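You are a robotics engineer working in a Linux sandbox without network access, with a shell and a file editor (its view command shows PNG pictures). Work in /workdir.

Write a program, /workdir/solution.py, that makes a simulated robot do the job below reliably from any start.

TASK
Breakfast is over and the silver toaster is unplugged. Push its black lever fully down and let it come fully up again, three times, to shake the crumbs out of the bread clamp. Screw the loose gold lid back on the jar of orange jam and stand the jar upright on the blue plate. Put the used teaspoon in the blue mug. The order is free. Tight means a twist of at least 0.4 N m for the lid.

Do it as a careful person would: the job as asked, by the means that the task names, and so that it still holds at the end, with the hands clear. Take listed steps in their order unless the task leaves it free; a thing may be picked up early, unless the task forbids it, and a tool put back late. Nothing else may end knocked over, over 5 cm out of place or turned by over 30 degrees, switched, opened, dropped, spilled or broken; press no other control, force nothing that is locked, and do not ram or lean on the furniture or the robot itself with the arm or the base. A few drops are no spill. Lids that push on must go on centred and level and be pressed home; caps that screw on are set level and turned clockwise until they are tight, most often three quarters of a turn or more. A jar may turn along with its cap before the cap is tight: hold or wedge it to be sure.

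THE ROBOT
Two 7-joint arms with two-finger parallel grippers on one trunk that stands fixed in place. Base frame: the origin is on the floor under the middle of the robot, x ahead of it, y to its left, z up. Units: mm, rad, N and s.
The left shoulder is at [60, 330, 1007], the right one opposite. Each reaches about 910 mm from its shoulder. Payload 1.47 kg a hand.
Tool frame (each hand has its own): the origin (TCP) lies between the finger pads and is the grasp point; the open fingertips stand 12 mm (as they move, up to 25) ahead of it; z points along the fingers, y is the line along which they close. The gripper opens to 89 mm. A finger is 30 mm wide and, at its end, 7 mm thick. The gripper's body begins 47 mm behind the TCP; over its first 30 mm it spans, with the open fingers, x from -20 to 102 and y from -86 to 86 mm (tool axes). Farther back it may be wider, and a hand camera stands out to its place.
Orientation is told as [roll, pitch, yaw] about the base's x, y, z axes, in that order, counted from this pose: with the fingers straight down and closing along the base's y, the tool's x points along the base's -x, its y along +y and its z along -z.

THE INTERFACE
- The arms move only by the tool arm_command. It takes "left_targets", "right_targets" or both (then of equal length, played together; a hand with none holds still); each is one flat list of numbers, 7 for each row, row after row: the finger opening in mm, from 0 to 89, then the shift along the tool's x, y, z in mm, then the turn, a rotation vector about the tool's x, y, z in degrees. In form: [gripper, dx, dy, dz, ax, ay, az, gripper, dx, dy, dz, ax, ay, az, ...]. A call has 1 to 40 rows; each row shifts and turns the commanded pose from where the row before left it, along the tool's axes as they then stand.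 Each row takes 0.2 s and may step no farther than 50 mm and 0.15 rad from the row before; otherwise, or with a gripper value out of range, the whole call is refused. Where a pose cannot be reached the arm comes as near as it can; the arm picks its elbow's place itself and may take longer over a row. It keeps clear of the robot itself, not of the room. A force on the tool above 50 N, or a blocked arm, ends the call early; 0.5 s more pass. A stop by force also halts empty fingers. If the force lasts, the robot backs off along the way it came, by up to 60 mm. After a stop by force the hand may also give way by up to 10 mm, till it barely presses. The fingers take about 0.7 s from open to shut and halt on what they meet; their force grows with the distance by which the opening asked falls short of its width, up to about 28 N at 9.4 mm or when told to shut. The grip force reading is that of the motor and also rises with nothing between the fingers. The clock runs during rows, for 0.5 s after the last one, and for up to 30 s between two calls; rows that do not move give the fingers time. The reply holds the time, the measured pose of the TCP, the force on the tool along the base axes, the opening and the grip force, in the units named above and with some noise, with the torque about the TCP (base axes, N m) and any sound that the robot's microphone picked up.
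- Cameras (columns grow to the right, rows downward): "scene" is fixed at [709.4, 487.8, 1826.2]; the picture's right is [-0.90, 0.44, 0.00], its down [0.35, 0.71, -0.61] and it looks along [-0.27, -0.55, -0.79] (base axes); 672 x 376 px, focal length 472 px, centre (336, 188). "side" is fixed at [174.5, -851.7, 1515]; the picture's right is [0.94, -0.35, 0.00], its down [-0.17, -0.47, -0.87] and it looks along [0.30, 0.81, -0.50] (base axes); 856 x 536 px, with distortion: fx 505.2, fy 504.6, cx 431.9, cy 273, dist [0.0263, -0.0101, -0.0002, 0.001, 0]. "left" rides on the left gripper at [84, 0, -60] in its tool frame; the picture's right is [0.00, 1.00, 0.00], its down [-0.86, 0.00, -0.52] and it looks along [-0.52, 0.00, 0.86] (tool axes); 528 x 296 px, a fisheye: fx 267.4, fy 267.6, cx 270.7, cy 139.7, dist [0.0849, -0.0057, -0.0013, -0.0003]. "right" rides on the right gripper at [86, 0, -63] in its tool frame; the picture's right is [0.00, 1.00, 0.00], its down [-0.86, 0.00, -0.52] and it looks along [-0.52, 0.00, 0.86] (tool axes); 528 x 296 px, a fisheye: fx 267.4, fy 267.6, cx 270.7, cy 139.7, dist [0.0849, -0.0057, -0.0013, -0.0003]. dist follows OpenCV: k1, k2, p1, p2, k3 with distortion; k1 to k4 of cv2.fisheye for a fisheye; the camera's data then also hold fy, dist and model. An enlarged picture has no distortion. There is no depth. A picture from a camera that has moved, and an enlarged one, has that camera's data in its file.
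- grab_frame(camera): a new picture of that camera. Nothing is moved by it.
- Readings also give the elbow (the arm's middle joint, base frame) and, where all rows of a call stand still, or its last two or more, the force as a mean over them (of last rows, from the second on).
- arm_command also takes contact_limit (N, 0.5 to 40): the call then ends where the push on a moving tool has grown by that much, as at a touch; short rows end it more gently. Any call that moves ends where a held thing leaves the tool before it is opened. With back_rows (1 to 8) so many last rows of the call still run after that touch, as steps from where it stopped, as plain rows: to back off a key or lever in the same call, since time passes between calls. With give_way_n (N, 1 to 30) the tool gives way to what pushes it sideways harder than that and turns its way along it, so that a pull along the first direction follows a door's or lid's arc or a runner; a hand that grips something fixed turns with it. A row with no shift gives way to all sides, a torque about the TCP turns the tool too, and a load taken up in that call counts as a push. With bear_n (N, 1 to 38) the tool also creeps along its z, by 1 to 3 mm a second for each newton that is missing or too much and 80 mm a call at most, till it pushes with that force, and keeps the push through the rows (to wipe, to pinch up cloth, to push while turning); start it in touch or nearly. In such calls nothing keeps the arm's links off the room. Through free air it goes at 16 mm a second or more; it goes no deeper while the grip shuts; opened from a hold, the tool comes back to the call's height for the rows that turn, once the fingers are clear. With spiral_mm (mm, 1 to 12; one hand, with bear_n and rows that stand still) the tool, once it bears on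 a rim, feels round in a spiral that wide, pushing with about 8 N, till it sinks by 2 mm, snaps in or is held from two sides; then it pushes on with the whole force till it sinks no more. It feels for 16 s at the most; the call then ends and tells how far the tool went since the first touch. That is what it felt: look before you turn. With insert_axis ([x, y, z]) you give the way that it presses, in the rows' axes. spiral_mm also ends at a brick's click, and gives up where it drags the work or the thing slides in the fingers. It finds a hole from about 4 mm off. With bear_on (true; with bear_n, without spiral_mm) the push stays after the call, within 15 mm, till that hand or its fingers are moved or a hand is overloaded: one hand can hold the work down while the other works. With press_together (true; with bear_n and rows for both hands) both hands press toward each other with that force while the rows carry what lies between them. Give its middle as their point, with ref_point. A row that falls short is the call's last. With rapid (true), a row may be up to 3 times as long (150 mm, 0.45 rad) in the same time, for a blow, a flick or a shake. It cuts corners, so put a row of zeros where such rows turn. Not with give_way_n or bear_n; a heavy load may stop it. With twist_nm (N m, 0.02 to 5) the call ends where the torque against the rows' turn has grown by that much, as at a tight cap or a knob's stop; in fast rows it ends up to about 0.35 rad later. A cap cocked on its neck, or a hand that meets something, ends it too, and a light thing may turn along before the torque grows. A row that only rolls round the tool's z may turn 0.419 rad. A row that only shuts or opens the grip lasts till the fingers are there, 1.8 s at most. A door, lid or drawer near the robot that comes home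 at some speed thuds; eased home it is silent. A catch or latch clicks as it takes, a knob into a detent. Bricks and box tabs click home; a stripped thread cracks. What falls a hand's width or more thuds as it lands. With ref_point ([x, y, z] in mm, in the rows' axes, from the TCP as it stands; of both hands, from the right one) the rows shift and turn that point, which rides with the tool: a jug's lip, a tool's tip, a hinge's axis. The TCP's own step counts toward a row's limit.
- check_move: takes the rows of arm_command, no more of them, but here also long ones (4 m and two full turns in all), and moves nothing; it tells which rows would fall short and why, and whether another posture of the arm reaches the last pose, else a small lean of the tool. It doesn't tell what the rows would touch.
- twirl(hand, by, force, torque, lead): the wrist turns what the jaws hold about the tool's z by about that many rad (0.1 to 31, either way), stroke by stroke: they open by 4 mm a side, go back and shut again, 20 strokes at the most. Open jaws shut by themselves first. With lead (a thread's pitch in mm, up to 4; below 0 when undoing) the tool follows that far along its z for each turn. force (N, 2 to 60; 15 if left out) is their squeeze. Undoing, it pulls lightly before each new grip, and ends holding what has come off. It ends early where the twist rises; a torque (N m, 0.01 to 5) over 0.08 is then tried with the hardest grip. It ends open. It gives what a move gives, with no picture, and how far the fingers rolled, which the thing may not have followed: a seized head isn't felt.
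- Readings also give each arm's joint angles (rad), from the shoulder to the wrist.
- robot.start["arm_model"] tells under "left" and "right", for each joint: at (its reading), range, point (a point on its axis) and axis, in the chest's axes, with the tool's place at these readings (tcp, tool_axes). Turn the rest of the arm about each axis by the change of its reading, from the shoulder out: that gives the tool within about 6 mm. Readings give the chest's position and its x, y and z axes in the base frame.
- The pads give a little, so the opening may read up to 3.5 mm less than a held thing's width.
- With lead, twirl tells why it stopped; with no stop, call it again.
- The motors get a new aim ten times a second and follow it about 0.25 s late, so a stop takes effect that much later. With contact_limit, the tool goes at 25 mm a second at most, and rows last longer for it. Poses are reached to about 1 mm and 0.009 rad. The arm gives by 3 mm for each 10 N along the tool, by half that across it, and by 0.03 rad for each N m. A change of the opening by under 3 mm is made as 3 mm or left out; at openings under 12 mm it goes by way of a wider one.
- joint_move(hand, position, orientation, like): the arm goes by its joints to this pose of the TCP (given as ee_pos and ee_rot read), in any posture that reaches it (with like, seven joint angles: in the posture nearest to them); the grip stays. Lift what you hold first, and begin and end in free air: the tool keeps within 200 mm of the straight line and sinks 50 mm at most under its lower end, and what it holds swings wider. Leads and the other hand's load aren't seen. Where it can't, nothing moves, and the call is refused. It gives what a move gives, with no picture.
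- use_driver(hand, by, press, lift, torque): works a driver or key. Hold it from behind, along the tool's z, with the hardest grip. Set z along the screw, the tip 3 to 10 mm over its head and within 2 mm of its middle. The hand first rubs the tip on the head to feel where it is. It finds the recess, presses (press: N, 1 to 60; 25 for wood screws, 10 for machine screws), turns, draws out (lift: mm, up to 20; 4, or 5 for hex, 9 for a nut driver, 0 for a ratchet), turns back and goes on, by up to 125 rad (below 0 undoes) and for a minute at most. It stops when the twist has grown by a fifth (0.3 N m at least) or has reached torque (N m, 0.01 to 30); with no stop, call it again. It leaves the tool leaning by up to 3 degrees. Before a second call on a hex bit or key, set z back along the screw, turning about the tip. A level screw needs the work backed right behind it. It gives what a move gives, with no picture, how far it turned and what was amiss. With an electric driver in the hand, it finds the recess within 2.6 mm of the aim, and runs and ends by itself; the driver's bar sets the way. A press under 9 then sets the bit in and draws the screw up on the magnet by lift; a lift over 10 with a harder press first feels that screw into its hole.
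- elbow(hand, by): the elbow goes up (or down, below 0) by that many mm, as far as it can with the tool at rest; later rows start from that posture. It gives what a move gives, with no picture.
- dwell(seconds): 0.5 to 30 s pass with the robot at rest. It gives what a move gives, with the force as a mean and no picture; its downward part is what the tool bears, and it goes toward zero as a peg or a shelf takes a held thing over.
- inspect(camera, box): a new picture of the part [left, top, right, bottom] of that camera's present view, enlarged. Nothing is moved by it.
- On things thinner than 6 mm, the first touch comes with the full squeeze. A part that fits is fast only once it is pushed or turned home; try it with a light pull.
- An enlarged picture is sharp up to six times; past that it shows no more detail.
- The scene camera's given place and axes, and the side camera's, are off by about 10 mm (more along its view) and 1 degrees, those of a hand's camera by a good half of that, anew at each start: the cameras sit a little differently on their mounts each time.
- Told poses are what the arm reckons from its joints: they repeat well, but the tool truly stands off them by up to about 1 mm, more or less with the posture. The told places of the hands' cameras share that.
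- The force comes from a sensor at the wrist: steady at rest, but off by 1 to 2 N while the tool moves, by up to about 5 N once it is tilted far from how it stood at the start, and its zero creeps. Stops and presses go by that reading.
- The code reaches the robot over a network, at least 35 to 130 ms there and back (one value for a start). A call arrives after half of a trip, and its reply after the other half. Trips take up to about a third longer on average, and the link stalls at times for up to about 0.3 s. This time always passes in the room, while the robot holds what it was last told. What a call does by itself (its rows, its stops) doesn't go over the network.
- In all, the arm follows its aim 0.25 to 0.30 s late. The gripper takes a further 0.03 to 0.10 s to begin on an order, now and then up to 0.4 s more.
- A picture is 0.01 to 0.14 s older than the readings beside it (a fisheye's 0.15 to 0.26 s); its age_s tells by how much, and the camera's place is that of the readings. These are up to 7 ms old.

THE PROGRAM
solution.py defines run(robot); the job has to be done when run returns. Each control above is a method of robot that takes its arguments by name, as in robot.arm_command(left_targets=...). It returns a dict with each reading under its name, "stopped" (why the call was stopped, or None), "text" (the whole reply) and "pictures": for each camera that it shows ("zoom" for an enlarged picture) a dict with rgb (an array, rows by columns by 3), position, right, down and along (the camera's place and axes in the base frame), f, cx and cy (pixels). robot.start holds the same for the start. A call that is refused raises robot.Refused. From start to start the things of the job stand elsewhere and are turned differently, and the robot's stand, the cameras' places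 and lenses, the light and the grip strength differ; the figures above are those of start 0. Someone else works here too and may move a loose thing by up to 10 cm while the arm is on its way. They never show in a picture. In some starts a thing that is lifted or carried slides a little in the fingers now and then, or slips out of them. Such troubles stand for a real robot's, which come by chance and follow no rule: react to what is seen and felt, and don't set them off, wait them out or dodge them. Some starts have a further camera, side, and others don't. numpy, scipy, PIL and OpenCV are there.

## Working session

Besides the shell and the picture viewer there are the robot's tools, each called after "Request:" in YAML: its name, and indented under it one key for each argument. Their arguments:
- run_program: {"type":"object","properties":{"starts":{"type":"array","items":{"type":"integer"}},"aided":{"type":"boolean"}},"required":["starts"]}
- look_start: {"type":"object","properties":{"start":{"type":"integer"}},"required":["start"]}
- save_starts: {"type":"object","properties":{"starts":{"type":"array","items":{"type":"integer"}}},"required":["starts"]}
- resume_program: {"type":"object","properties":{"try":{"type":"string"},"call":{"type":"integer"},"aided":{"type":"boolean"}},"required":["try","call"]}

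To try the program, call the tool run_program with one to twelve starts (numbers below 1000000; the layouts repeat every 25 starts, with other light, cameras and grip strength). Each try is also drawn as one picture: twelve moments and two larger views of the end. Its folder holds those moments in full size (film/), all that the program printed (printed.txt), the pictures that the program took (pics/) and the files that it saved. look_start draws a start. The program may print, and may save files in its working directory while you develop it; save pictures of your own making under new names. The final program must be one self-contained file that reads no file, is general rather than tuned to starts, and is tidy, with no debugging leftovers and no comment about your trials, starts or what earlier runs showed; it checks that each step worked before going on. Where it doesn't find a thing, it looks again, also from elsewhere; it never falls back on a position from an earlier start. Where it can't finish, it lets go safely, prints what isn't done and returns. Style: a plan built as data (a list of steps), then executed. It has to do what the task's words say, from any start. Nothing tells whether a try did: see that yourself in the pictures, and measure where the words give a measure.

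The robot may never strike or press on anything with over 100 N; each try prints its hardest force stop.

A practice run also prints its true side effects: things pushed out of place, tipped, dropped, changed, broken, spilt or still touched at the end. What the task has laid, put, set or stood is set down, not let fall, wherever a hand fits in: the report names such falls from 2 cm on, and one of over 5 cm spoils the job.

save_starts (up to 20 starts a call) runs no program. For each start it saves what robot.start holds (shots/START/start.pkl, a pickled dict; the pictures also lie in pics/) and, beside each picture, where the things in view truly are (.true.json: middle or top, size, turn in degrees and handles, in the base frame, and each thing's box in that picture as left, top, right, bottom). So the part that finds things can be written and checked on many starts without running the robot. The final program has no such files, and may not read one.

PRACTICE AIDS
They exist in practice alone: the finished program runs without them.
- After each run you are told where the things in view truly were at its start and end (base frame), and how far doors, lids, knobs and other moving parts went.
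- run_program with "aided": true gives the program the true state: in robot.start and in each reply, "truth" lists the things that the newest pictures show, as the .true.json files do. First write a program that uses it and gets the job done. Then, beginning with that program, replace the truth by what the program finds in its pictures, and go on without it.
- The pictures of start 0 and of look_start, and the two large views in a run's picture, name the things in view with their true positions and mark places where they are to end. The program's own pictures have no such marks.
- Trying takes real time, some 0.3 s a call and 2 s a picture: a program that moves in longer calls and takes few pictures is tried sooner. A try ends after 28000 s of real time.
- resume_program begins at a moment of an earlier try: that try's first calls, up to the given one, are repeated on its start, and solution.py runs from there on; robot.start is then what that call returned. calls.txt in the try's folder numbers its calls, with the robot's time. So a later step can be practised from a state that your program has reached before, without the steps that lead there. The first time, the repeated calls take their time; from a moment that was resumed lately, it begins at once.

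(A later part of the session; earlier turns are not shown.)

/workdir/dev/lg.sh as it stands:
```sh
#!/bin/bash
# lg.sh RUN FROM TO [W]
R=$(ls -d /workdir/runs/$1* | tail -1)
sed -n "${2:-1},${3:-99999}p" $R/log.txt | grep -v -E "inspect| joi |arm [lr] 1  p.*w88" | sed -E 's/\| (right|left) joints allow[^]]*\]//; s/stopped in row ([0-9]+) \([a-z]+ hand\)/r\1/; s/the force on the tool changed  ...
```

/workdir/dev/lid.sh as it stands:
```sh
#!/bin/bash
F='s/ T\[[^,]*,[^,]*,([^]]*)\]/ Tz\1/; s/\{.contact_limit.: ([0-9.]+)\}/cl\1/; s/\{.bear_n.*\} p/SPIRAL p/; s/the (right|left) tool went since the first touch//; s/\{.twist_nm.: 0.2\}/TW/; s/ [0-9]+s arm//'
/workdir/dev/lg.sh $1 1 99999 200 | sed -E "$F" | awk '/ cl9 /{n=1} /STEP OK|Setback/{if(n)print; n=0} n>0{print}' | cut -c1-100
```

```bash
cd /workdir; cat src/f_plan.py
```

```text
# ---------------------------------------------------------------- the counter as it is known

@dataclass
class Kitchen:
    """The counter's height, where it is bare, and where each thing stands (the lever: its top)."""
    level: float = None
    bare: cKDTree = None
    places: dict = field(default_factory=dict)
    handle_bearing: float = 0.0
    bowl_bearing: float = 0.0
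    jar_lean: np.ndarray = None

    def __getitem__(self, name):
        if name not in self.places:
            raise Failed(f"the {name} was not found")
        return self.places[name]

    def with_thing(self, name, place):
        return replace(self, places={**self.places, name: place})

    def leans(self, name):
        return name in ("jar", "lid") and self.jar_lean is not None

    def axes(self, name):
        return self.jar_lean if self.leans(name) else UPRIGHT

    def lies(self, name):
        return self.axes(name)[2, 2] < 0.8

    def stands_on(self, upper, lower, tolerance):
        if upper not in self.places or lower not in self.places or self.lies(upper):
            return False
        return self[upper][2] > self[lower][2] and gap(self[upper], self[lower]) < tolerance

    @property
    def lid_on_jar(self):
        return self.leans("lid") or self.stands_on("lid", "jar", 30)

    def fit(self, view, name, place):
        """How well a view from close by shows a round thing at this place."""
        return rim_fit(view, place) if name == "mug" else round_fit([view], ROUND[name], place, self.axes(name))

    def on_spoon(self, along):
        """Points of the spoon, so far from its middle toward its bowl."""
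        return self["spoon"] + np.multiply.outer(along, heading(self.bowl_bearing)) + 8 * UP

    @property
    def front_edge(self):
        return np.percentile(self.bare.data[:, 0], 1)

    def is_bare(self, spot, radius):
        probes = np.concatenate([spot + share * radius * CIRCLE[::4] for share in (0.2, 0.6, 1.0)])
        return self.bare.query(probes[:, :2])[0].max() < 20

    def bare_spots(self, radius):
        grid = itertools.product(range(380, 660, 20), range(-240, 260, 20))
        return [spot for spot in (at(xy, self.level) for xy in grid) if self.is_bare(spot, radius)]

    def blocks(self, name):
        """Upright rounded blocks (x, y, half length, half width, corner radius, top) that cover a thing."""
        x, y, z = foot = self[name]
        if name == "lever":
            return [(x + 150, y, 100, 55, 38, z + 30), (x + 4, y, 8, 38, 8, z + 4)]
        if name == "spoon":
            return [(*point[:2], 0, 0, 15, z + 14) for point in self.on_spoon(range(-55, 56, 22))]
        if self.leans(name):
            axis = self["jar"] + np.outer((20, 55, 90), self.jar_lean[:, 2])
            return [(*point[:2], 0, 0, 38, point[2] + 36) for point in axis]
        blocks = [(x, y, 0, 0, ROUND[name].radius + 1, z + ROUND[name].height)]
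        if name == "mug":
            blocks += [(*(foot + reach * heading(self.handle_bearing))[:2], 0, 0, 12, z + 90) for reach in (48, 66)]
            if "spoon" not in self.places:
                blocks.append((x, y, 0, 0, 55, z + 130))
        return blocks

    def room(self, balls, meets=()):
        """The least distance between balls (x, y, z, radius) and the things, other than those to be met."""
        if (balls[:, 2] - balls[:, 3]).min() < self.level - 4:
            return -np.inf
        room = np.inf
        for block in np.array([block for name in self.places if name not in meets for block in self.blocks(name)]):
            aside = np.linalg.norm(np.maximum(np.abs(balls[:, :2] - block[:2]) - block[2:4], 0), axis=1) - block[4]
            above = balls[:, 2] - block[5]
            distances = np.where(np.minimum(aside, above) > 0, np.hypot(aside, above), np.maximum(aside, above))
            room = min(room, (distances - balls[:, 3]).min())
        return room


def find_things(views, level, bare, jar_closed):
    """The kitchen as these views show it."""
    kitchen = Kitchen(level, cKDTree(bare))

    def note(name, place):
        if place is not None:
            kitchen.places[name] = place

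    note("plate", find_round(views, ROUND["plate"], level))
    note("mug", find_round(views, ROUND["mug"], level))
    note("lever", find_lever(views, level))
    spoon, kitchen.bowl_bearing = find_spoon(views, level) or (None, 0.0)
    note("spoon", spoon)
    if "mug" in kitchen.places:
        kitchen.handle_bearing = find_handle(views, kitchen["mug"])
    for name, heights in (("jar", (0.0,)), ("lid", (0.0, LID_CLOSED))):
        place = find_round(views, ROUND[name], *(level + height for height in heights))
        if place is not None and "plate" in kitchen.places and gap(place, kitchen["plate"]) < 70:
            place = find_round(views, ROUND[name], place[2] + PLATE_FLOOR)
        note(name, place)
    lid = kitchen.places.get("lid")
    if lid is not None and lid[2] >= level + LID_CLOSED and gap(lid, kitchen.places.get("jar", lid)) < 30:
        note("jar", lid - LID_CLOSED * UP)
    foot, axes = jar_closed and find_closed_jar(views, level) or (None, UPRIGHT)
    if axes[2, 2] < np.cos(np.radians(8)):
        kitchen.jar_lean = axes
        kitchen.places.update(jar=foot, lid=foot + LID_CLOSED * axes[:, 2])
    return kitchen


def find_near(view, kitchen, name):
    """Where a view from close by shows a thing that was found before; None if it doesn't."""
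    old = kitchen[name]
    if name == "lever":
        return find_lever([view], kitchen.level, old, (25, 25))
    if name == "spoon":
        place, fit = climb(lambda place: spoon_fits("handle", [view], place, old[2])[0],
                           [*old[:2], kitchen.bowl_bearing], (3, 1.5, 0.5))
        shift, across = at(place, old[2]) - old, heading(kitchen.bowl_bearing + 90)
        return old + (shift @ across) * across if fit > 0.48 and np.linalg.norm(shift) < 15 else None
    ways = [heading(bearing(kitchen.jar_lean[:, 2]) + 90)] if kitchen.leans(name) else UPRIGHT[:2]
    shift, fit = climb(lambda shift: kitchen.fit(view, name, old + shift @ ways), [0] * len(ways), (6, 3, 1.5, 0.7, 0.3))
    return old + shift @ ways if fit > 0.35 else None


# ---------------------------------------------------------------- choosing ways for the hands

SAFE_HEIGHT = 275.0
JAR_GRIP, LID_GRIP, HOLDER_GRIP = 80.0, 22.5, 58.0
STROKE, LID_PITCH = 80.0, 4.0
SPOON_OPENING = 34.0


@functools.cache
def hand_balls(opening):
    """Balls that cover the gripper and its camera, in tool axes."""
    half, links = opening / 2, 62 + 24 * opening / OPEN
    boxes = (((-15, 15), (half, half + 9), (-15, fingertip(opening))),
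             ((-18, 18), (half, half + 28), (-47, -15)),
             ((-26, 26), (0, links), (-95, -47)),
             ((45, 102), (0, 22), (-95, -47)),
             ((-55, 45), (0, 40), (-105, -82)),
             ((-45, 45), (0, 45), (-200, -105)))
    points = np.array([point for box in boxes for point in itertools.product(
        *(np.linspace(low, high, int((high - low) / 30) + 2) for low, high in box))])
    return np.c_[np.r_[points, points * [1, -1, 1]], np.zeros(2 * len(points))]


def laden(opening, grasp, points, radius=0.0):
    """Balls that cover the hand and the points that it takes hold of at this pose."""
    return np.r_[hand_balls(opening), np.c_[(np.array(points) - grasp[0]) @ grasp[1], np.full(len(points), radius)]]


@dataclass
class Leg:
    """Part of a route: the poses to pass, what rides on the tool, and the things that it may touch."""
    poses: list
    balls: np.ndarray
    meets: tuple = ()


@dataclass
class Route:
    """Legs for one arm. It swings to `entry`, in the posture `joints`, and goes straight from there on."""
    arm: Arm
    cost: float
    legs: list
    entry: tuple = None
    joints: np.ndarray = None


def hand_room(kitchen, route):
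    room, last = np.inf, route.entry
    for leg in route.legs:
        centres = np.concatenate([pos + leg.balls[:, :3] @ rot.T for pos, rot in way_through([last, *leg.poses], 35, 0.35)])
        radii = np.resize(leg.balls[:, 3], len(centres))
        room, last = min(room, kitchen.room(np.c_[centres, radii], leg.meets)), leg.poses[-1]
    return room


def choose(kitchen, routes):
    """The cheapest route that keeps clear of things and that its arm can follow; None if there is none."""
    rated = []
    for route in routes:
        chain, poses = route.arm.chain, [pose for leg in route.legs for pose in leg.poses]
        stretch = max(chain.stretch(pose) for pose in poses)
        if stretch > 718:
            continue
        route.entry = chain.drawn_in(poses[0], max(poses[0][0][2], kitchen.level + SAFE_HEIGHT))
        room = hand_room(kitchen, route)
        if room > 6:
            rated.append((route.cost + 2 * max(0, 30 - room) + max(0, stretch - 685), route, poses))
    for _, route, poses in sorted(rated, key=lambda rating: rating[0])[:60]:
        chain = route.arm.chain
        for route.joints in chain.postures(route.entry):
            passed = chain.trace(route.joints, [route.entry, *poses])
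            if passed and kitchen.room(np.concatenate([chain.link_balls(joints) for joints in passed])) > 5:
                return route
    return None


def way_to(arm, grasp):
    """The stages on the way to a grasp; the thing is looked at from each."""
    hover = backed(grasp, 110)
    return [arm.chain.drawn_in(hover, hover[0][2]), backed(grasp, 55), grasp]


def outward(arm, point):
    return bearing(point - arm.chain.shoulder)


def feeling_routes(kitchen, arms):
    """Shut fingertips straight down to a bare spot."""
    spots = sorted(kitchen.bare_spots(45), key=lambda spot: gap(spot, (500, 0)))
    for arm, spot in itertools.product(arms, spots[:40]):
        touch = spot + UP * fingertip(SHUT), pointing(outward(arm, spot))
        yield Route(arm, gap(spot, (500, 0)) / 10, [Leg([backed(touch, 30), touch], hand_balls(SHUT))])


def jar_holds(kitchen, arm, target):
    """Ways to hold the jar: (cost, the hand's pose where it is, the pose with it upright at the target).

    The fingers close across a jar's lean. The flatter they point, the lower they can grip.
    """
    jar, axes = kitchen["jar"], kitchen.axes("jar")
    for swing in range(-120, 121, 30):
        if kitchen.leans("jar"):
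            holds = itertools.product(bearing(axes[:, 2]) + np.array([0, 180]), (90, 70, 55, 40, 25, 5), (0, 180))
        else:
            holds = itertools.product([outward(arm, jar) + swing], (90, 70, 55, 40), [0])
        for azimuth, down, roll in holds:
            grip = np.interp(down, (5, 40), (52, JAR_GRIP))
            grasp = jar + grip * axes[:, 2], axes @ pointing(azimuth, down, roll)
            release = target + grip * UP, pointing(outward(arm, target) + swing, down, roll)
            if down == 90 or abs(swing) <= 60:
                yield max(slant(grasp), slant(release)) / 3 + abs(swing) / 10, grasp, release


def jar_routes(kitchen, arms, target):
    """Legs: to the jar, with it low across to the target, and away."""
    onto_plate = target[2] > kitchen.level
    meets, lifts = (("jar", "lid", "plate"), (33, 125)) if onto_plate else (("jar",), (15, 33, 125))
    body = kitchen["jar"] + np.concatenate([36 * CIRCLE[::4] + z * UP for z in (0, 50, 100)]) @ kitchen.axes("jar").T
    for arm, lift in itertools.product(arms, lifts):
        for cost, grasp, release in jar_holds(kitchen, arm, target):
            across = [(at(pos, kitchen.level + JAR_GRIP + lift), rot) for pos, rot in (grasp, release)]
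            yield Route(arm, cost + lift ** 2 / 100, [
                Leg(way_to(arm, grasp), hand_balls(OPEN), meets),
                Leg([*across, release], laden(72, grasp, body), meets),
                Leg([backed(release, 55)], hand_balls(OPEN), meets)])


def holder_routes(kitchen, arm):
    """The hand comes in nearly level and takes the jar by its belly."""
    jar = kitchen["jar"]
    for swing in range(-5, 66, 10):
        azimuth = outward(arm, jar) - arm.chain.side * swing
        grasp = jar + HOLDER_GRIP * UP - 6 * heading(azimuth), pointing(azimuth, 5)
        way_in = [shifted(backed(grasp, back), up * UP) for back, up in ((100, 45), (25, 25), (0, 0))]
        yield Route(arm, abs(swing - 28), [Leg(way_in, hand_balls(OPEN), ("jar", "lid"))])


def lid_routes(kitchen, arm, holding):
    """Legs: to the lid, with it to beside the jar's mouth, and through a stroke on the jar.

    The strokes keep fingers and camera away from the other hand, which points along the bearing `holding`.
    """
    lid, jar, first = kitchen["lid"], kitchen["jar"], holding + STROKE / 2 + 5
    seat = jar + (LID_SEAT + LID_GRIP) * UP
    beside = seat + 32 * UP + 60 * heading(first), pointing(first)
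    strokes = [(seat + 20 * UP, pointing(first)), (seat, pointing(first)), (seat, pointing(first - STROKE))]
    swings, meets = ((0,), ("lid", "jar")) if kitchen.lid_on_jar else (range(-175, 176, 25), ("lid",))
    for swing in swings:
        grasp = lid + LID_GRIP * UP, pointing(first + swing)
        risen = arm.chain.drawn_in(grasp, beside[0][2])
        yield Route(arm, abs(swing) / 10, [
            Leg(way_to(arm, grasp), hand_balls(OPEN), meets),
            Leg([risen, beside], laden(61, grasp, lid + 31 * CIRCLE[::4]), meets),
            Leg(strokes, hand_balls(72), ("lid", "jar"))])


def screwing_routes(kitchen, arms):
    """Routes for one hand to hold the jar where it stands and for the other to screw; None if there are none."""
    for holder, screwer in (arms, arms[::-1]):
        if gap(kitchen["jar"], screwer.chain.shoulder) > 620:
            continue
        for candidate in sorted(holder_routes(kitchen, holder), key=lambda route: route.cost):
            if hold := choose(kitchen, [candidate]):
                holding = bearing(hold.legs[0].poses[-1][1][:, 2])
                if screw := choose(kitchen, lid_routes(kitchen, screwer, holding)):
                    return hold, screw
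    return None


def route_to_work_spot(kitchen, arms):
    """A route that takes the jar to a near spot where both hands can work on it."""
    def badness(spot):
        reach = sorted(gap(spot, arm.chain.shoulder) for arm in arms)
        return gap(spot, kitchen["jar"]) + 3 * max(0, reach[1] - 580)

    for spot in sorted(kitchen.bare_spots(50), key=badness):
        if kitchen.room(np.array([[*spot + 5 * UP, 0]]), ("jar",)) < 95:
            continue
        if screwing_routes(kitchen.with_thing("jar", spot), arms):
            if route := choose(kitchen, jar_routes(kitchen, arms, spot)):
                return route
    return None


def lever_routes(kitchen, arms):
    """Legs: from where the camera sees the lever to just over it, and down its whole travel."""
    knob = kitchen["lever"]
    for arm, roll, azimuth, down in itertools.product(arms, (90, -90), (0, 15, -15), (45, 55, 38)):
        rot = pointing(azimuth, down, roll)
        touch = knob + (1 + 7 * np.sin(np.radians(down)) - 5) * heading(0) + 7 * np.cos(np.radians(down)) * UP
        touch = backed((touch, rot), fingertip(SHUT))
        over = shifted(touch, 18 * UP)
        yield Route(arm, abs(azimuth) + abs(down - 45) + gap(knob, arm.chain.shoulder) / 20, [
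            Leg([backed(over, 150), backed(over, 40)], hand_balls(SHUT)),
            Leg([over, touch, shifted(touch, -LEVER_TRAVEL * UP)], hand_balls(SHUT), ("lever",))])


def spoon_grasp(kitchen, where, rot):
    """The fingertips just over the counter, round the spoon at `where` from its middle."""
    return backed((kitchen.on_spoon(where) + (15 * abs(rot[2, 0]) - 6) * UP, rot), fingertip(22))


def spoon_routes(kitchen, arms):
    """Legs: to the spoon's handle; up, round and bowl down to beside the mug; in and away.

    Ways are preferred on which a spoon that slips would land well within the counter.
    """
    spoon, mug, safe_x = kitchen["spoon"], kitchen["mug"], kitchen.front_edge + 90
    behind_fingers = hand_balls(22)[hand_balls(22)[:, 2] < -40]
    for arm, tilt, skew, swing, inward in itertools.product(
            arms, (15, 8, 0), (0, 10, -10), (45, -45, 65, -65, 85, -85), {0, max(0, safe_x - spoon[0])}):
        handle = outward(arm, spoon) + wrap(kitchen.bowl_bearing + 180 + skew - outward(arm, spoon))
        grasp = spoon_grasp(kitchen, -20, pointing(handle, 90 + tilt))
        with_spoon = laden(8, grasp, kitchen.on_spoon((-65, 35, 60)), 8)
        bowl_end = grasp[1].T @ (kitchen.on_spoon(70) - grasp[0])

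        azimuth = outward(arm, mug) + swing
        hanging = pointing(azimuth, 23 + tilt)
        over, inside = ((mug + ahead * heading(azimuth) + z * UP - hanging @ bowl_end, hanging)
                        for ahead, z in ((4, ROUND["mug"].height + 22), (-18, MUG_FLOOR)))
        beside = shifted(over, -125 * heading(azimuth))

        lifted = [shifted(grasp, 20 * UP + ahead * heading(0)) for ahead in (0, inward)]
        risen = arm.chain.drawn_in(lifted[1], kitchen.level + 170)
        x, y, _ = arm.chain.drawn_in(((spoon + mug) / 2, pointing(0)), risen[0][2] + 60)[0]
        round_about = [(at((max(x, safe_x), y), risen[0][2]), pointing(angle, 90 + tilt))
                       for angle in np.linspace(handle, azimuth, 4)]

        cost = 2 * (15 - tilt) + 2 * abs(skew) + abs(swing) / 5 + abs(handle - azimuth) / 30
        yield Route(arm, cost + sum(max(0, safe_x - pose[0][0]) for pose in (risen, beside)) / 3, [
            Leg(way_to(arm, grasp), hand_balls(SPOON_OPENING), ("spoon",)),
            Leg([*lifted, risen, *round_about, beside], with_spoon, ("spoon",)),
            Leg([over, inside, backed(inside, 70)], behind_fingers, ("spoon",))])


def spoon_shifting_routes(kitchen, arms, target):
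    """Legs: to any part of the spoon's handle, and with it across to the target.

    A spoon that lies close to something may stay that close, but no closer.
    """
    shift, points = target - kitchen["spoon"], kitchen.on_spoon((-65, -35, 35, 60))
    spare = [min(8, kitchen.room(np.array([[*point, 8]]), ("spoon",))) for point in points]
    for arm, where, facing, skew, down, lift in itertools.product(
            arms, (-20, 8, -32, -55), (0, 180), (0, 20, -20, 35, -35), (90, 105, 75, 60, 45), (10, 125)):
        grasp = spoon_grasp(kitchen, where, pointing(kitchen.bowl_bearing + facing + skew, down))
        with_spoon = laden(8, grasp, points, spare)
        yield Route(arm, abs(where + 10) / 2 + abs(skew) + abs(down - 90) / 2 + lift / 3, [
            Leg(way_to(arm, grasp), hand_balls(SPOON_OPENING), ("spoon",)),
            Leg([shifted(grasp, way) for way in (lift * UP, lift * UP + shift, shift)], with_spoon, ("spoon",))])


def route_to_lay_spoon(kitchen, arms):
    """A route that takes the spoon to an open spot, from which a hand can bring it to the mug."""
    def badness(spot):
        return gap(spot, kitchen["spoon"]) + 3 * max(0, 150 - kitchen.room(np.array([[*spot + 5 * UP, 0]]), ("spoon",)))

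    for spot in sorted(kitchen.bare_spots(70), key=badness)[:45:3]:
        afterwards = kitchen.with_thing("spoon", spot)
        if choose(afterwards, spoon_routes(afterwards, arms)):
            if route := choose(kitchen, spoon_shifting_routes(kitchen, arms, spot)):
                return route
    return None
```

```bash
cd /workdir; cat dev/wrap.py; dev/lid.sh 043_start168 | head -120
```

```text
# ======================= dev wrapper
import sys, pickle, time, traceback
_run = run
TRUTH = {}
NAMES = dict(lid='lid', jar='apricot jam jar', mug='mug blue_top', plate='side plate_top', spoon='teaspoon', lever='toaster lever')
def _true(name):
    t = TRUTH.get(NAMES[name])
    if t is None: return None
    return np.array(t['handles'][0] if name == 'lever' else t.get('centre', t.get('top')), float)
def _err(name, p):
    t = _true(name)
    return None if p is None else (p.round(1).tolist() if t is None else f"{p.round(1).tolist()} err {(p - t)[:2].round(1).tolist()}")
class Proxy:
    def __init__(s, robot): s._r = robot; s.start = robot.start; s.Refused = robot.Refused; s.n = 0
    def __getattr__(s, name):
        f = getattr(s._r, name)
        def call(**kw):
            s.n += 1
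            try: r = f(**kw)
            except s.Refused as e:
                print(f'#{s.n} {name} REFUSED {e}'); raise
            for t in r.get('truth', []): TRUTH[t['name'] + ('_top' if 'top' in t else '')] = t
            h = kw.get('hand') or kw.get('camera') or ('left' if 'left_targets' in kw else 'right')
            if h + '_ee_pos' in r:
                opts = {k: v for k, v in kw.items() if not k.endswith('_targets') and k not in ('hand', 'position', 'orientation', 'like')}
                extra = [x for x in r['text'].split('\n') if x and not x.startswith(('left_', 'right_', 'chest', 't:', 'truth'))]
                print(f"#{s.n} {r['t']:.0f}s {name[:3]} {h[0]} {len(kw.get(h + '_targets', [])) // 7} {opts or ''} p{r[h + '_ee_pos']} F{r[h + '_force']} T{r[h + '_ft_torque']} w{r[h + '_width']}", 'STOP ' + r['stopped'] if r['stopped'] else '', ('| ' + ' '.join(extra)[:300]) if extra else '')
            else: print(f'#{s.n} {name} {h}')
            return r
        return call
SHOTS = []
TRIES = 4
def _patch():
    look = Job.look
    def look2(self, arm):
        v = look(self, arm); v.n = self.robot.n; self.last = v
        SHOTS.append(dict(n=v.n, hand=arm.name, pose=arm.pose, width=arm.width, mount=self.mounts[arm.name], truth=dict(TRUTH), kitchen=(self.kitchen.level, dict(self.kitchen.places), self.kitchen.bowl_bearing)))
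        return v
    Job.look = look2
    sip = Job.see_in_place
    def sip2(self, arm, name):
        try: sip(self, arm, name)
        finally: print('== inplace', name, round(self.kitchen.fit(self.last, name, self.kitchen[name]), 2))
    Job.see_in_place = sip2
    g = globals(); ft, fn = find_things, find_near
    def ft2(*a):
        k = ft(*a); print('== SURVEY level', round(k.level, 1), 'bowl', round(k.bowl_bearing), 'handle', k.handle_bearing, 'lean', None if k.jar_lean is None else k.jar_lean[:, 2].round(2).tolist(), 'true', None if _true('lid') is None or _true('jar') is None else ((_true('lid') - _true('jar')) / 48).round(2).tolist())
        for n, p in k.places.items(): print('==    ', n, _err(n, p))
        return k
    def fn2(views, k, name):
        p = fn(views, k, name); print('== near', name, _err(name, p)); return p
    g.update(find_things=ft2, find_near=fn2)
    for i, st in enumerate(PLAN):
        def do(job, st=st):
            print('== STEP', st.what); st.do(job); print('== STEP OK')
        PLAN[i] = replace(st, do=do)
class Tee:
    def __init__(s): s.f = open('log.txt', 'w', buffering=1); s.o = sys.stdout
    def write(s, x):
        s.f.write(x)
        if x.startswith(('Setback', 'Not done', 'The job')): s.o.write(x[:160] + '\n')
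    def flush(s): pass
def run(robot):
    sys.stdout = Tee(); _patch()
    for h in ('left', 'right'): robot.start.setdefault('pictures', {}).setdefault(h, {'rgb': np.zeros((296, 528, 3))})
    try: _run(Proxy(robot))
    except Exception: traceback.print_exc(file=sys.stdout); raise
    finally: pickle.dump(SHOTS, open('shots.pkl', 'wb'))
#125 r 17 cl9 p[442.2,-48.0,1040.3] F[0.2,-0.3,-0.1] Tz-0.01 w61.2 STOP r12: touch
#126 r 5 SPIRAL p[444.3,-41.4,1034.2] F[-2.0,-1.3,6.7] Tz0.03 w61.2   : [1.8,6.4,-5.4]
#127 r 1  p[443.1,-42.3,1034.8] F[-0.5,0.1,2.1] Tz0.0 w61.2  
#128 r 2  p[443.1,-42.4,1034.6] F[-3.4,0.4,9.3] Tz0.0 w61.2  
#129 r 16 TW p[442.5,-42.7,1034.6] F[-2.3,0.5,1.8] Tz-0.01 w61.2 STOP r3: the torque grew by the amo
#130 r 4  p[443.5,-42.6,1040.1] F[0.2,-0.4,-0.4] Tz-0.01 w61.2  
#131 r 11 cl9 p[443.7,-42.9,1033.5] F[-0.9,-0.9,1.2] Tz0.0 w61.2 STOP r9: touch
#132 r 2  p[443.5,-42.3,1033.4] F[-4.1,-1.6,13.3] Tz0.11 w61.2  
#133 r 16 TW p[442.7,-42.5,1033.2] F[-5.3,-3.0,6.2] Tz0.08 w61.2  
#134 r 6  p[444.3,-42.8,1039.3] F[0.0,-0.1,-0.4] Tz-0.01 w61.2  
#135 r 2  p[443.7,-43.2,1036.5] F[-2.0,-3.5,9.6] Tz0.04 w61.2  
#136 r 11  p[443.5,-42.8,1040.7] F[0.0,-0.2,-0.2] Tz-0.01 w61.2  
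#137 r 10 cl9 p[443.0,-42.2,1033.7] F[-0.6,-0.4,1.3] Tz0.01 w61.2 STOP r8: touch
#138 r 2  p[443.4,-42.2,1033.5] F[-2.8,-2.0,5.2] Tz0.03 w61.2  
#139 r 16 TW p[442.7,-42.3,1033.7] F[-1.5,-0.5,1.4] Tz0.0 w61.2 STOP r3: the torque grew by the amou
#140 r 5  p[443.6,-42.3,1039.2] F[0.1,-0.1,-0.3] Tz-0.01 w61.2  
Setback: the lid does not catch the jar's thread
#220 r 17 cl9 p[443.5,-45.4,1040.2] F[-0.2,-0.2,1.0] Tz-0.01 w61.2 STOP r12: touch
#221 r 5 SPIRAL p[442.2,-42.7,1032.9] F[-0.1,-0.5,1.1] Tz0.0 w61.2 STOP r5: it sank and bears again,
#222 r 2  p[442.2,-42.3,1033.0] F[-1.4,-1.3,6.3] Tz0.03 w61.2  
#223 r 16 TW p[442.8,-44.8,1033.2] F[-2.6,-4.9,7.2] Tz0.13 w61.2  
#224 r 6  p[442.5,-43.3,1037.8] F[-0.2,-0.3,-0.3] Tz0.0 w61.2  
#225 r 2  p[442.2,-42.7,1033.6] F[-3.0,-2.4,6.8] Tz0.05 w61.2  
#226 r 11  p[442.1,-43.0,1039.0] F[0.0,-0.3,-0.4] Tz0.0 w61.2  
#227 r 10 cl9 p[443.1,-42.3,1033.1] F[-0.1,-0.5,1.2] Tz0.01 w61.2 STOP r8: touch
#228 r 2  p[442.9,-42.4,1032.7] F[0.3,-1.0,6.1] Tz0.01 w61.2  
#229 r 16 TW p[441.5,-42.7,1032.4] F[-3.3,-2.2,5.2] Tz0.02 w61.2  
#230 r 6  p[442.8,-42.5,1038.2] F[-0.1,-0.2,-0.2] Tz-0.01 w61.2  
#231 r 2  p[441.7,-42.2,1032.2] F[-2.1,-1.0,4.1] Tz0.01 w61.2  
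#232 r 11  p[442.5,-43.1,1039.7] F[0.0,-0.4,-0.4] Tz-0.01 w61.2  
#233 r 10 cl9 p[443.0,-42.1,1032.8] F[0.0,-0.2,0.6] Tz-0.01 w61.2 STOP r8: touch
#234 r 2  p[442.9,-42.2,1032.5] F[0.3,-0.4,4.1] Tz-0.01 w61.2  
#235 r 16 TW p[443.7,-44.0,1033.3] F[-0.8,-0.5,0.9] Tz-0.01 w61.2 STOP r6: the torque grew by the am
#236 r 6  p[443.5,-42.4,1038.2] F[0.2,-0.7,-0.1] Tz-0.01 w61.2  
Setback: the lid does not catch the jar's thread
#315 r 17 cl9 p[441.4,-47.4,1040.7] F[-0.1,-0.2,0.8] Tz0.01 w61.2 STOP r12: touch
#316 r 5 SPIRAL p[439.0,-43.5,1032.6] F[0.3,-0.2,0.2] Tz0.01 w61.2 STOP r5: it sank and bears again,
#317 r 2  p[438.8,-43.3,1032.6] F[-0.7,-1.1,4.6] Tz0.05 w61.2  
#318 r 16 TW p[439.1,-43.2,1032.3] F[-0.6,0.8,4.6] Tz0.05 w61.2  
#319 r 6  p[439.1,-44.1,1034.9] F[1.1,-0.2,-9.4] Tz0.03 w61.2  
#320 r 2  p[439.2,-42.5,1032.1] F[-1.0,-0.2,2.8] Tz0.04 w61.2  
#321 r 1  p[438.7,-43.7,1029.2] F[0.0,-0.4,-0.1] Tz0.01 w72.0  
#322 r 8  p[438.8,-43.6,1031.1] F[0.1,-0.5,-0.5] Tz0.0 w72.0  
#323 r 2  p[438.8,-43.7,1031.1] F[0.3,-0.4,-0.3] Tz0.0 w72.0  
#324 r 1  p[438.8,-43.4,1031.3] F[0.2,-0.3,-0.3] Tz0.0 w60.5  
#325 r 16 TW p[439.5,-43.2,1030.5] F[-0.1,-0.7,0.2] Tz0.06 w60.5  
#326 r 1  p[439.3,-43.3,1030.3] F[0.1,-0.6,-0.5] Tz0.0 w71.6  
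#327 r 16  p[439.3,-43.1,1030.2] F[0.1,-0.4,-0.4] Tz0.0 w71.6  
#328 r 2  p[439.3,-43.1,1030.2] F[0.2,-0.3,-0.4] Tz0.0 w71.6  
#329 r 1  p[439.1,-43.4,1030.4] F[0.0,-0.6,-0.1] Tz-0.01 w60.8  
#330 r 16 TW p[439.6,-43.2,1029.4] F[-0.4,-1.0,2.5] Tz0.05 w60.8  
#331 r 1  p[439.2,-43.4,1028.2] F[0.1,-0.5,-0.4] Tz0.0 w72.0  
#332 r 16  p[439.3,-43.1,1028.3] F[-0.1,-0.3,-0.5] Tz0.0 w72.0  
#333 r 2  p[439.3,-43.1,1028.2] F[0.2,-0.5,-0.3] Tz-0.01 w72.0  
#334 r 1  p[439.2,-43.3,1028.4] F[0.2,-0.5,-0.4] Tz0.0 w61.2  
#335 r 16 TW p[439.0,-43.4,1028.0] F[0.5,0.5,0.2] Tz-0.28 w61.2 STOP r12: the torque grew by the amo
#336 r 1  p[439.0,-43.5,1027.9] F[0.0,-0.7,-0.3] Tz0.01 w72.0  
#337 r 10  p[439.2,-43.7,1029.0] F[0.0,-0.6,-0.1] Tz0.0 w72.0  
#338 r 2  p[439.2,-43.7,1029.0] F[0.0,-0.7,-0.2] Tz0.0 w72.0  
#339 r 1  p[439.2,-43.7,1029.2] F[0.1,-0.6,0.0] Tz-0.02 w60.8  
#340 r 3  p[439.1,-43.8,1029.2] F[-0.3,-1.2,-0.2] Tz0.25 w60.8  
#341 r 3  p[439.0,-43.7,1029.2] F[-0.2,-0.1,-0.1] Tz0.31 w60.8  
#342 r 3  p[439.0,-43.7,1029.2] F[-0.4,-0.3,0.2] Tz0.37 w60.8  
#343 r 3  p[439.0,-43.7,1029.2] F[0.8,-0.7,-0.3] Tz0.32 w60.8  
#344 r 3  p[438.7,-43.8,1029.2] F[0.0,-0.8,-0.2] Tz0.41 w60.8  
#345 r 3  p[438.8,-43.8,1029.2] F[0.9,-1.1,-0.4] Tz0.41 w60.8  
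#346 r 3  p[438.8,-43.7,1029.2] F[0.8,-1.1,-0.2] Tz0.46 w60.8  
#347 r 3  p[438.8,-43.7,1029.2] F[1.0,-1.1,-0.4] Tz0.51 w60.8  
#348 r 3  p[438.4,-44.0,1029.4] F[0.2,-0.7,0.1] Tz0.53 w60.8  
#349 r 3  p[438.8,-43.8,1029.3] F[0.5,-0.5,-0.1] Tz0.58 w60.8  
#350 r 1  p[438.7,-43.8,1029.3] F[0.1,-0.6,-0.5] Tz0.0 w72.0  
== STEP OK
```

```bash
cd /workdir; dev/lg.sh 043_start168 1 99999 170 | grep -v -E "^#[0-9]+ [0-9]+s arm [lr] (1|2) " | sed -n 30,175p
```

```text
== SURVEY level 914.6 bowl 188 handle 120 lean None true [1.29,2.42,-0.92]
==     plate [516.8,268.9,914.6] err [0.8,-0.1]
==     mug [711.0,8.4,914.6] err [-0.0,1.4]
==     lever [762.6,120.4,1076.6] err [0.6,0.4]
==     spoon [438.6,-168.4,914.6] err [3.6,1.6]
==     jar [438.9,-45.2,914.6] err [0.9,0.8]
==     lid [501.9,70.1,914.6] err [1.9,0.1]
== STEP screw the lid on the jar
#99 217s arm r 6  p[501.8,70.2,1046.8] F[0.2,-0.1,-0.3] T[0.02,0.04,0.0] w88.9  
== near lid [500.8,72.3,914.6] err [0.8,2.3]
#102 221s arm r 14 {'contact_limit': 4} p[501.1,72.4,992.9] F[0.1,-0.1,-0.4] T[0.02,0.02,0.0] w88.9  
== near lid [500.8,71.8,914.6] err [0.8,1.8]
#105 226s arm r 14 {'contact_limit': 4} p[501.5,72.5,938.0] F[0.2,-0.3,0.1] T[0.04,0.03,0.0] w88.9  
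== inplace lid 0.84
#109 230s arm r 7  p[502.3,71.2,1064.0] F[0.2,0.0,-0.1] T[0.0,0.03,-0.01] w61.2  
#110 233s arm r 10  p[493.7,-70.1,1064.6] F[0.1,0.0,-0.1] T[-0.01,0.0,-0.01] w61.2  
#113 240s arm l 6  p[402.6,53.7,1025.9] F[-0.9,-0.7,0.1] T[0.03,-0.02,0.17] w88.9  
== near jar [438.9,-48.2,914.6] err [0.9,-2.2]
#116 246s arm l 21 {'contact_limit': 4} p[429.6,-18.9,1000.3] F[-0.2,-0.6,0.3] T[0.06,0.0,0.08] w88.9  
== near jar [440.0,-49.4,914.6] err [2.0,-3.4]
#119 250s arm l 10 {'contact_limit': 4} p[438.7,-43.8,972.9] F[-0.4,-0.7,0.2] T[0.04,-0.01,0.11] w88.9  
== inplace jar 0.59
#123 254s arm r 4  p[441.7,-47.8,1064.7] F[0.6,-0.1,-0.2] T[0.01,0.09,0.0] w61.2  
#125 258s arm r 17 {'contact_limit': 9} p[442.2,-48.0,1040.3] F[0.2,-0.3,-0.1] T[0.03,0.01,-0.01] w61.2 STOP r12: touch
#126 275s arm r 5 {'bear_n': 10,'spiral_mm': 7} p[444.3,-41.4,1034.2] F[-2.0,-1.3,6.7] T[-0.11,0.21,0.03] w61.2   the right tool went since the first touch: [1.8,6.4,-5.4
#129 278s arm r 16 {'twist_nm': 0.2} p[442.5,-42.7,1034.6] F[-2.3,0.5,1.8] T[-0.01,0.03,-0.01] w61.2 STOP r3: the torque grew by the amount asked
#130 280s arm r 4  p[443.5,-42.6,1040.1] F[0.2,-0.4,-0.4] T[0.05,0.04,-0.01] w61.2  
#131 282s arm r 11 {'contact_limit': 9} p[443.7,-42.9,1033.5] F[-0.9,-0.9,1.2] T[0.0,0.04,0.0] w61.2 STOP r9: touch
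#133 288s arm r 16 {'twist_nm': 0.2} p[442.7,-42.5,1033.2] F[-5.3,-3.0,6.2] T[-0.18,0.1,0.08] w61.2  
#134 290s arm r 6  p[444.3,-42.8,1039.3] F[0.0,-0.1,-0.4] T[0.02,-0.01,-0.01] w61.2  
#136 294s arm r 11  p[443.5,-42.8,1040.7] F[0.0,-0.2,-0.2] T[0.03,0.01,-0.01] w61.2  
#137 297s arm r 10 {'contact_limit': 9} p[443.0,-42.2,1033.7] F[-0.6,-0.4,1.3] T[0.01,0.03,0.01] w61.2 STOP r8: touch
#139 299s arm r 16 {'twist_nm': 0.2} p[442.7,-42.3,1033.7] F[-1.5,-0.5,1.4] T[0.02,0.07,0.0] w61.2 STOP r3: the torque grew by the amount asked
#140 301s arm r 5  p[443.6,-42.3,1039.2] F[0.1,-0.1,-0.3] T[0.02,0.0,-0.01] w61.2  
Setback: the lid does not catch the jar's thread
#144 305s arm l 3  p[401.6,54.0,1026.2] F[-0.6,-0.5,0.3] T[0.06,0.0,0.11] w88.9  
#145 307s arm l 6  p[402.4,54.0,1189.5] F[-0.4,-0.9,0.1] T[0.03,-0.01,0.11] w88.9  
#152 319s arm r 8  p[494.2,-70.7,1063.3] F[0.1,-0.3,0.2] T[0.04,0.01,0.0] w61.2  
#153 324s arm r 19  p[502.5,70.0,1064.1] F[-0.1,-0.5,-0.1] T[0.07,-0.02,0.0] w61.2  
#154 332s arm r 39 {'contact_limit': 3} p[502.4,69.8,939.2] F[0.1,-0.3,-0.2] T[0.04,0.01,-0.01] w61.2 STOP r39: touch
#157 337s arm r 8  p[434.6,9.9,1189.3] F[0.3,-0.4,-0.5] T[0.06,0.04,0.0] w86.0  
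== SURVEY level 914.6 bowl 188 handle 120 lean None true [1.27,2.33,-0.92]
==     plate [517.2,269.2,914.6] err [1.2,0.2]
==     mug [710.4,8.7,914.6] err [-0.6,1.7]
==     lever [763.0,120.6,1076.6] err [1.0,0.6]
==     spoon [438.2,-168.1,914.6] err [3.2,1.9]
==     jar [442.2,-42.1,914.6] err [1.2,0.9]
==     lid [503.5,70.0,914.6] err [1.5,1.0]
== STEP screw the lid on the jar
#194 410s arm r 6  p[504.0,70.2,1046.6] F[-0.1,-0.4,-0.3] T[0.07,-0.02,0.0] w88.9  
== near lid [502.6,71.1,914.6] err [0.6,2.1]
#197 415s arm r 14 {'contact_limit': 4} p[502.9,71.9,992.5] F[-0.3,-0.6,0.0] T[0.1,-0.04,0.0] w88.9  
== near lid [501.9,70.4,914.6] err [-0.1,1.4]
#200 419s arm r 14 {'contact_limit': 4} p[501.2,71.1,937.9] F[-0.1,-0.4,-0.1] T[0.06,0.0,0.0] w88.9  
== inplace lid 0.84
#204 424s arm r 7  p[495.9,64.0,1064.7] F[-0.3,-0.3,-0.4] T[0.06,-0.04,0.0] w61.2  
#205 426s arm r 10  p[496.7,-65.7,1064.7] F[-0.1,-0.6,-0.1] T[0.1,-0.01,0.0] w61.2  
#208 434s arm l 6  p[404.8,56.6,1026.2] F[-0.7,-0.9,0.4] T[0.07,0.01,0.15] w88.9  
== near jar [442.2,-45.4,914.6] err [1.2,-2.4]
#211 440s arm l 21 {'contact_limit': 4} p[430.3,-17.4,1000.3] F[-0.7,-0.9,0.5] T[0.08,0.01,0.15] w88.9  
== near jar [443.4,-46.2,914.6] err [2.4,-3.2]
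#214 444s arm l 10 {'contact_limit': 4} p[440.4,-40.6,973.4] F[-0.7,-1.1,0.4] T[0.07,0.0,0.16] w88.9  
== inplace jar 0.59
#218 447s arm r 4  p[442.9,-45.1,1064.6] F[0.1,-0.5,-0.2] T[0.08,0.01,0.0] w61.2  
#220 451s arm r 17 {'contact_limit': 9} p[443.5,-45.4,1040.2] F[-0.2,-0.2,1.0] T[0.08,-0.07,-0.01] w61.2 STOP r12: touch
#221 456s arm r 5 {'bear_n': 10,'spiral_mm': 7} p[442.2,-42.7,1032.9] F[-0.1,-0.5,1.1] T[0.07,-0.02,0.0] w61.2 STOP r5: it sank and bears again,or is held from two sides
#223 463s arm r 16 {'twist_nm': 0.2} p[442.8,-44.8,1033.2] F[-2.6,-4.9,7.2] T[0.0,0.18,0.13] w61.2  
#224 466s arm r 6  p[442.5,-43.3,1037.8] F[-0.2,-0.3,-0.3] T[0.05,-0.02,0.0] w61.2  
#226 469s arm r 11  p[442.1,-43.0,1039.0] F[0.0,-0.3,-0.4] T[0.06,-0.01,0.0] w61.2  
#227 472s arm r 10 {'contact_limit': 9} p[443.1,-42.3,1033.1] F[-0.1,-0.5,1.2] T[0.02,0.05,0.01] w61.2 STOP r8: touch
#229 479s arm r 16 {'twist_nm': 0.2} p[441.5,-42.7,1032.4] F[-3.3,-2.2,5.2] T[0.03,0.09,0.02] w61.2  
#230 481s arm r 6  p[442.8,-42.5,1038.2] F[-0.1,-0.2,-0.2] T[0.04,-0.01,-0.01] w61.2  
#232 485s arm r 11  p[442.5,-43.1,1039.7] F[0.0,-0.4,-0.4] T[0.06,0.0,-0.01] w61.2  
#233 487s arm r 10 {'contact_limit': 9} p[443.0,-42.1,1032.8] F[0.0,-0.2,0.6] T[0.08,-0.01,-0.01] w61.2 STOP r8: touch
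#235 490s arm r 16 {'twist_nm': 0.2} p[443.7,-44.0,1033.3] F[-0.8,-0.5,0.9] T[0.05,0.1,-0.01] w61.2 STOP r6: the torque grew by the amount asked
#236 492s arm r 6  p[443.5,-42.4,1038.2] F[0.2,-0.7,-0.1] T[0.11,0.03,-0.01] w61.2  
Setback: the lid does not catch the jar's thread
#239 496s arm l 3  p[404.4,57.9,1026.3] F[-0.5,-0.8,0.8] T[0.11,0.03,0.09] w88.9  
#240 498s arm l 6  p[403.5,57.9,1190.2] F[-0.6,-0.6,0.3] T[0.05,0.0,0.1] w88.9  
#245 506s arm r 3  p[443.2,-45.9,1053.3] F[0.0,-0.3,-0.5] T[0.06,0.0,0.0] w61.2  
#247 510s arm r 8  p[497.5,-66.2,1063.2] F[0.0,-0.3,-0.2] T[0.05,0.0,0.0] w61.2  
#248 514s arm r 18  p[496.0,64.0,1063.7] F[0.1,-0.4,-0.2] T[0.07,0.01,-0.01] w61.2  
#249 522s arm r 39 {'contact_limit': 3} p[501.9,69.1,938.3] F[0.4,-0.2,0.5] T[0.07,0.02,0.01] w61.2 STOP r39: touch
#252 527s arm r 8  p[435.4,7.6,1188.6] F[0.1,-0.4,-0.6] T[0.07,0.02,0.0] w86.0  
== SURVEY level 914.6 bowl 188 handle 120 lean None true [1.29,2.31,-0.92]
==     plate [516.9,268.8,914.6] err [0.9,-0.2]
==     mug [711.5,7.9,914.6] err [0.5,0.9]
==     lever [763.0,121.6,1076.6] err [1.0,1.6]
==     spoon [435.8,-169.5,914.6] err [0.8,0.5]
==     jar [442.4,-42.8,914.6] err [1.4,0.2]
==     lid [504.7,67.8,914.6] err [1.7,-0.2]
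== STEP screw the lid on the jar
#289 605s arm r 6  p[504.5,68.1,1047.3] F[-0.2,-0.6,-0.2] T[0.09,-0.03,0.0] w88.9  
== near lid [503.2,69.0,914.6] err [0.2,1.0]
#292 609s arm r 14 {'contact_limit': 4} p[502.7,68.7,992.9] F[-0.1,-0.6,-0.1] T[0.09,-0.01,0.0] w88.9  
== near lid [503.8,69.0,914.6] err [0.8,1.0]
#295 614s arm r 14 {'contact_limit': 4} p[502.7,69.1,938.0] F[0.0,-0.6,-0.2] T[0.1,0.0,0.0] w88.9  
== inplace lid 0.85
#299 618s arm r 7  p[503.6,67.6,1065.0] F[-0.2,-0.4,-0.7] T[0.07,-0.03,0.0] w61.2  
#300 621s arm r 10  p[496.1,-68.2,1065.6] F[0.0,-0.3,-0.2] T[0.04,0.0,0.0] w61.2  
#303 629s arm l 6  p[405.0,56.2,1026.2] F[-0.4,-0.7,0.4] T[0.07,0.02,0.09] w88.9  
== near jar [442.0,-45.0,914.6] err [1.0,-2.0]
#306 634s arm l 21 {'contact_limit': 4} p[429.9,-16.5,1000.5] F[-0.4,-0.8,0.4] T[0.05,0.01,0.09] w88.9  
== near jar [442.8,-46.5,914.6] err [1.8,-3.5]
#309 638s arm l 10 {'contact_limit': 4} p[438.9,-41.0,973.5] F[-0.4,-0.5,0.4] T[0.06,0.01,0.08] w88.9  
== inplace jar 0.58
#313 642s arm r 4  p[440.5,-47.3,1065.1] F[0.2,-0.8,-0.2] T[0.14,0.04,0.0] w61.2  
#315 646s arm r 17 {'contact_limit': 9} p[441.4,-47.4,1040.7] F[-0.1,-0.2,0.8] T[0.07,-0.01,0.01] w61.2 STOP r12: touch
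#316 663s arm r 5 {'bear_n': 10,'spiral_mm': 7} p[439.0,-43.5,1032.6] F[0.3,-0.2,0.2] T[0.08,0.0,0.01] w61.2 STOP r5: it sank and bears again,or is held from two sides
#318 668s arm r 16 {'twist_nm': 0.2} p[439.1,-43.2,1032.3] F[-0.6,0.8,4.6] T[0.02,0.13,0.05] w61.2  
#319 670s arm r 6  p[439.1,-44.1,1034.9] F[1.1,-0.2,-9.4] T[0.05,-0.05,0.03] w61.2  
#322 675s arm r 8  p[438.8,-43.6,1031.1] F[0.1,-0.5,-0.5] T[0.09,0.02,0.0] w72.0  
#325 681s arm r 16 {'twist_nm': 0.2} p[439.5,-43.2,1030.5] F[-0.1,-0.7,0.2] T[0.12,-0.02,0.06] w60.5  
#327 686s arm r 16  p[439.3,-43.1,1030.2] F[0.1,-0.4,-0.4] T[0.07,0.01,0.0] w71.6  
#330 692s arm r 16 {'twist_nm': 0.2} p[439.6,-43.2,1029.4] F[-0.4,-1.0,2.5] T[0.09,0.04,0.05] w60.8  
#332 697s arm r 16  p[439.3,-43.1,1028.3] F[-0.1,-0.3,-0.5] T[0.06,-0.02,0.0] w72.0  
#335 702s arm r 16 {'twist_nm': 0.2} p[439.0,-43.4,1028.0] F[0.5,0.5,0.2] T[0.04,0.05,-0.28] w61.2 STOP r12: the torque grew by the amount asked
#337 706s arm r 10  p[439.2,-43.7,1029.0] F[0.0,-0.6,-0.1] T[0.09,0.01,0.0] w72.0  
#340 709s arm r 3  p[439.1,-43.8,1029.2] F[-0.3,-1.2,-0.2] T[0.05,-0.05,0.25] w60.8  
#341 710s arm r 3  p[439.0,-43.7,1029.2] F[-0.2,-0.1,-0.1] T[-0.08,0.05,0.31] w60.8  
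#342 712s arm r 3  p[439.0,-43.7,1029.2] F[-0.4,-0.3,0.2] T[-0.08,0.0,0.37] w60.8  
#343 713s arm r 3  p[439.0,-43.7,1029.2] F[0.8,-0.7,-0.3] T[0.18,0.06,0.32] w60.8  
#344 714s arm r 3  p[438.7,-43.8,1029.2] F[0.0,-0.8,-0.2] T[0.05,0.12,0.41] w60.8  
#345 716s arm r 3  p[438.8,-43.8,1029.2] F[0.9,-1.1,-0.4] T[0.22,0.06,0.41] w60.8  
#346 717s arm r 3  p[438.8,-43.7,1029.2] F[0.8,-1.1,-0.2] T[0.17,0.01,0.46] w60.8  
#347 718s arm r 3  p[438.8,-43.7,1029.2] F[1.0,-1.1,-0.4] T[0.19,0.09,0.51] w60.8  
#348 719s arm r 3  p[438.4,-44.0,1029.4] F[0.2,-0.7,0.1] T[-0.04,0.21,0.53] w60.8  
#349 721s arm r 3  p[438.8,-43.8,1029.3] F[0.5,-0.5,-0.1] T[0.03,0.14,0.58] w60.8  
== STEP OK
#353 725s arm l 3  p[403.6,55.7,1027.1] F[-0.3,-0.9,0.1] T[0.01,-0.01,0.09] w88.9  
#354 727s arm l 6  p[402.7,55.5,1191.3] F[-0.3,-0.8,-0.1] T[-0.02,-0.02,0.08] w88.9  
#358 735s arm r 4  p[438.2,-42.9,1189.7] F[0.1,-0.4,-0.2] T[0.08,0.02,-0.01] w72.0  
== SURVEY level 914.6 bowl 188 handle 120 lean None true [0.0,0.0,1.02]
==     plate [516.8,268.9,914.6] err [0.8,-0.1]
==     mug [711.3,8.0,914.6] err [0.3,1.0]
==     lever [763.6,122.4,1076.6] err [1.6,2.4]
==     spoon [435.7,-169.4,914.6] err [0.7,0.6]
==     lid [440.0,-43.5,1006.6] err [-0.0,0.5]
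==     jar [440.0,-43.5,914.6] err [-0.0,0.5]
== STEP stand the jar on the blue plate
#395 811s arm l 4  p[440.0,-43.6,1104.9] F[0.1,0.0,-0.6] T[-0.01,0.02,-0.01] w88.9  
== near lid [440.0,-43.8,1006.6] err [-0.0,0.2]
#398 815s arm l 14 {'contact_limit': 4} p[440.0,-43.7,1050.2] F[0.1,0.1,-0.6] T[-0.03,0.02,-0.01] w88.9  
== near lid [440.0,-44.5,1006.6] err [-0.0,-0.5]
#401 820s arm l 14 {'contact_limit': 4} p[439.8,-43.9,995.3] F[0.1,0.1,-0.6] T[-0.01,0.02,-0.01] w88.9  
== inplace lid 0.59
```

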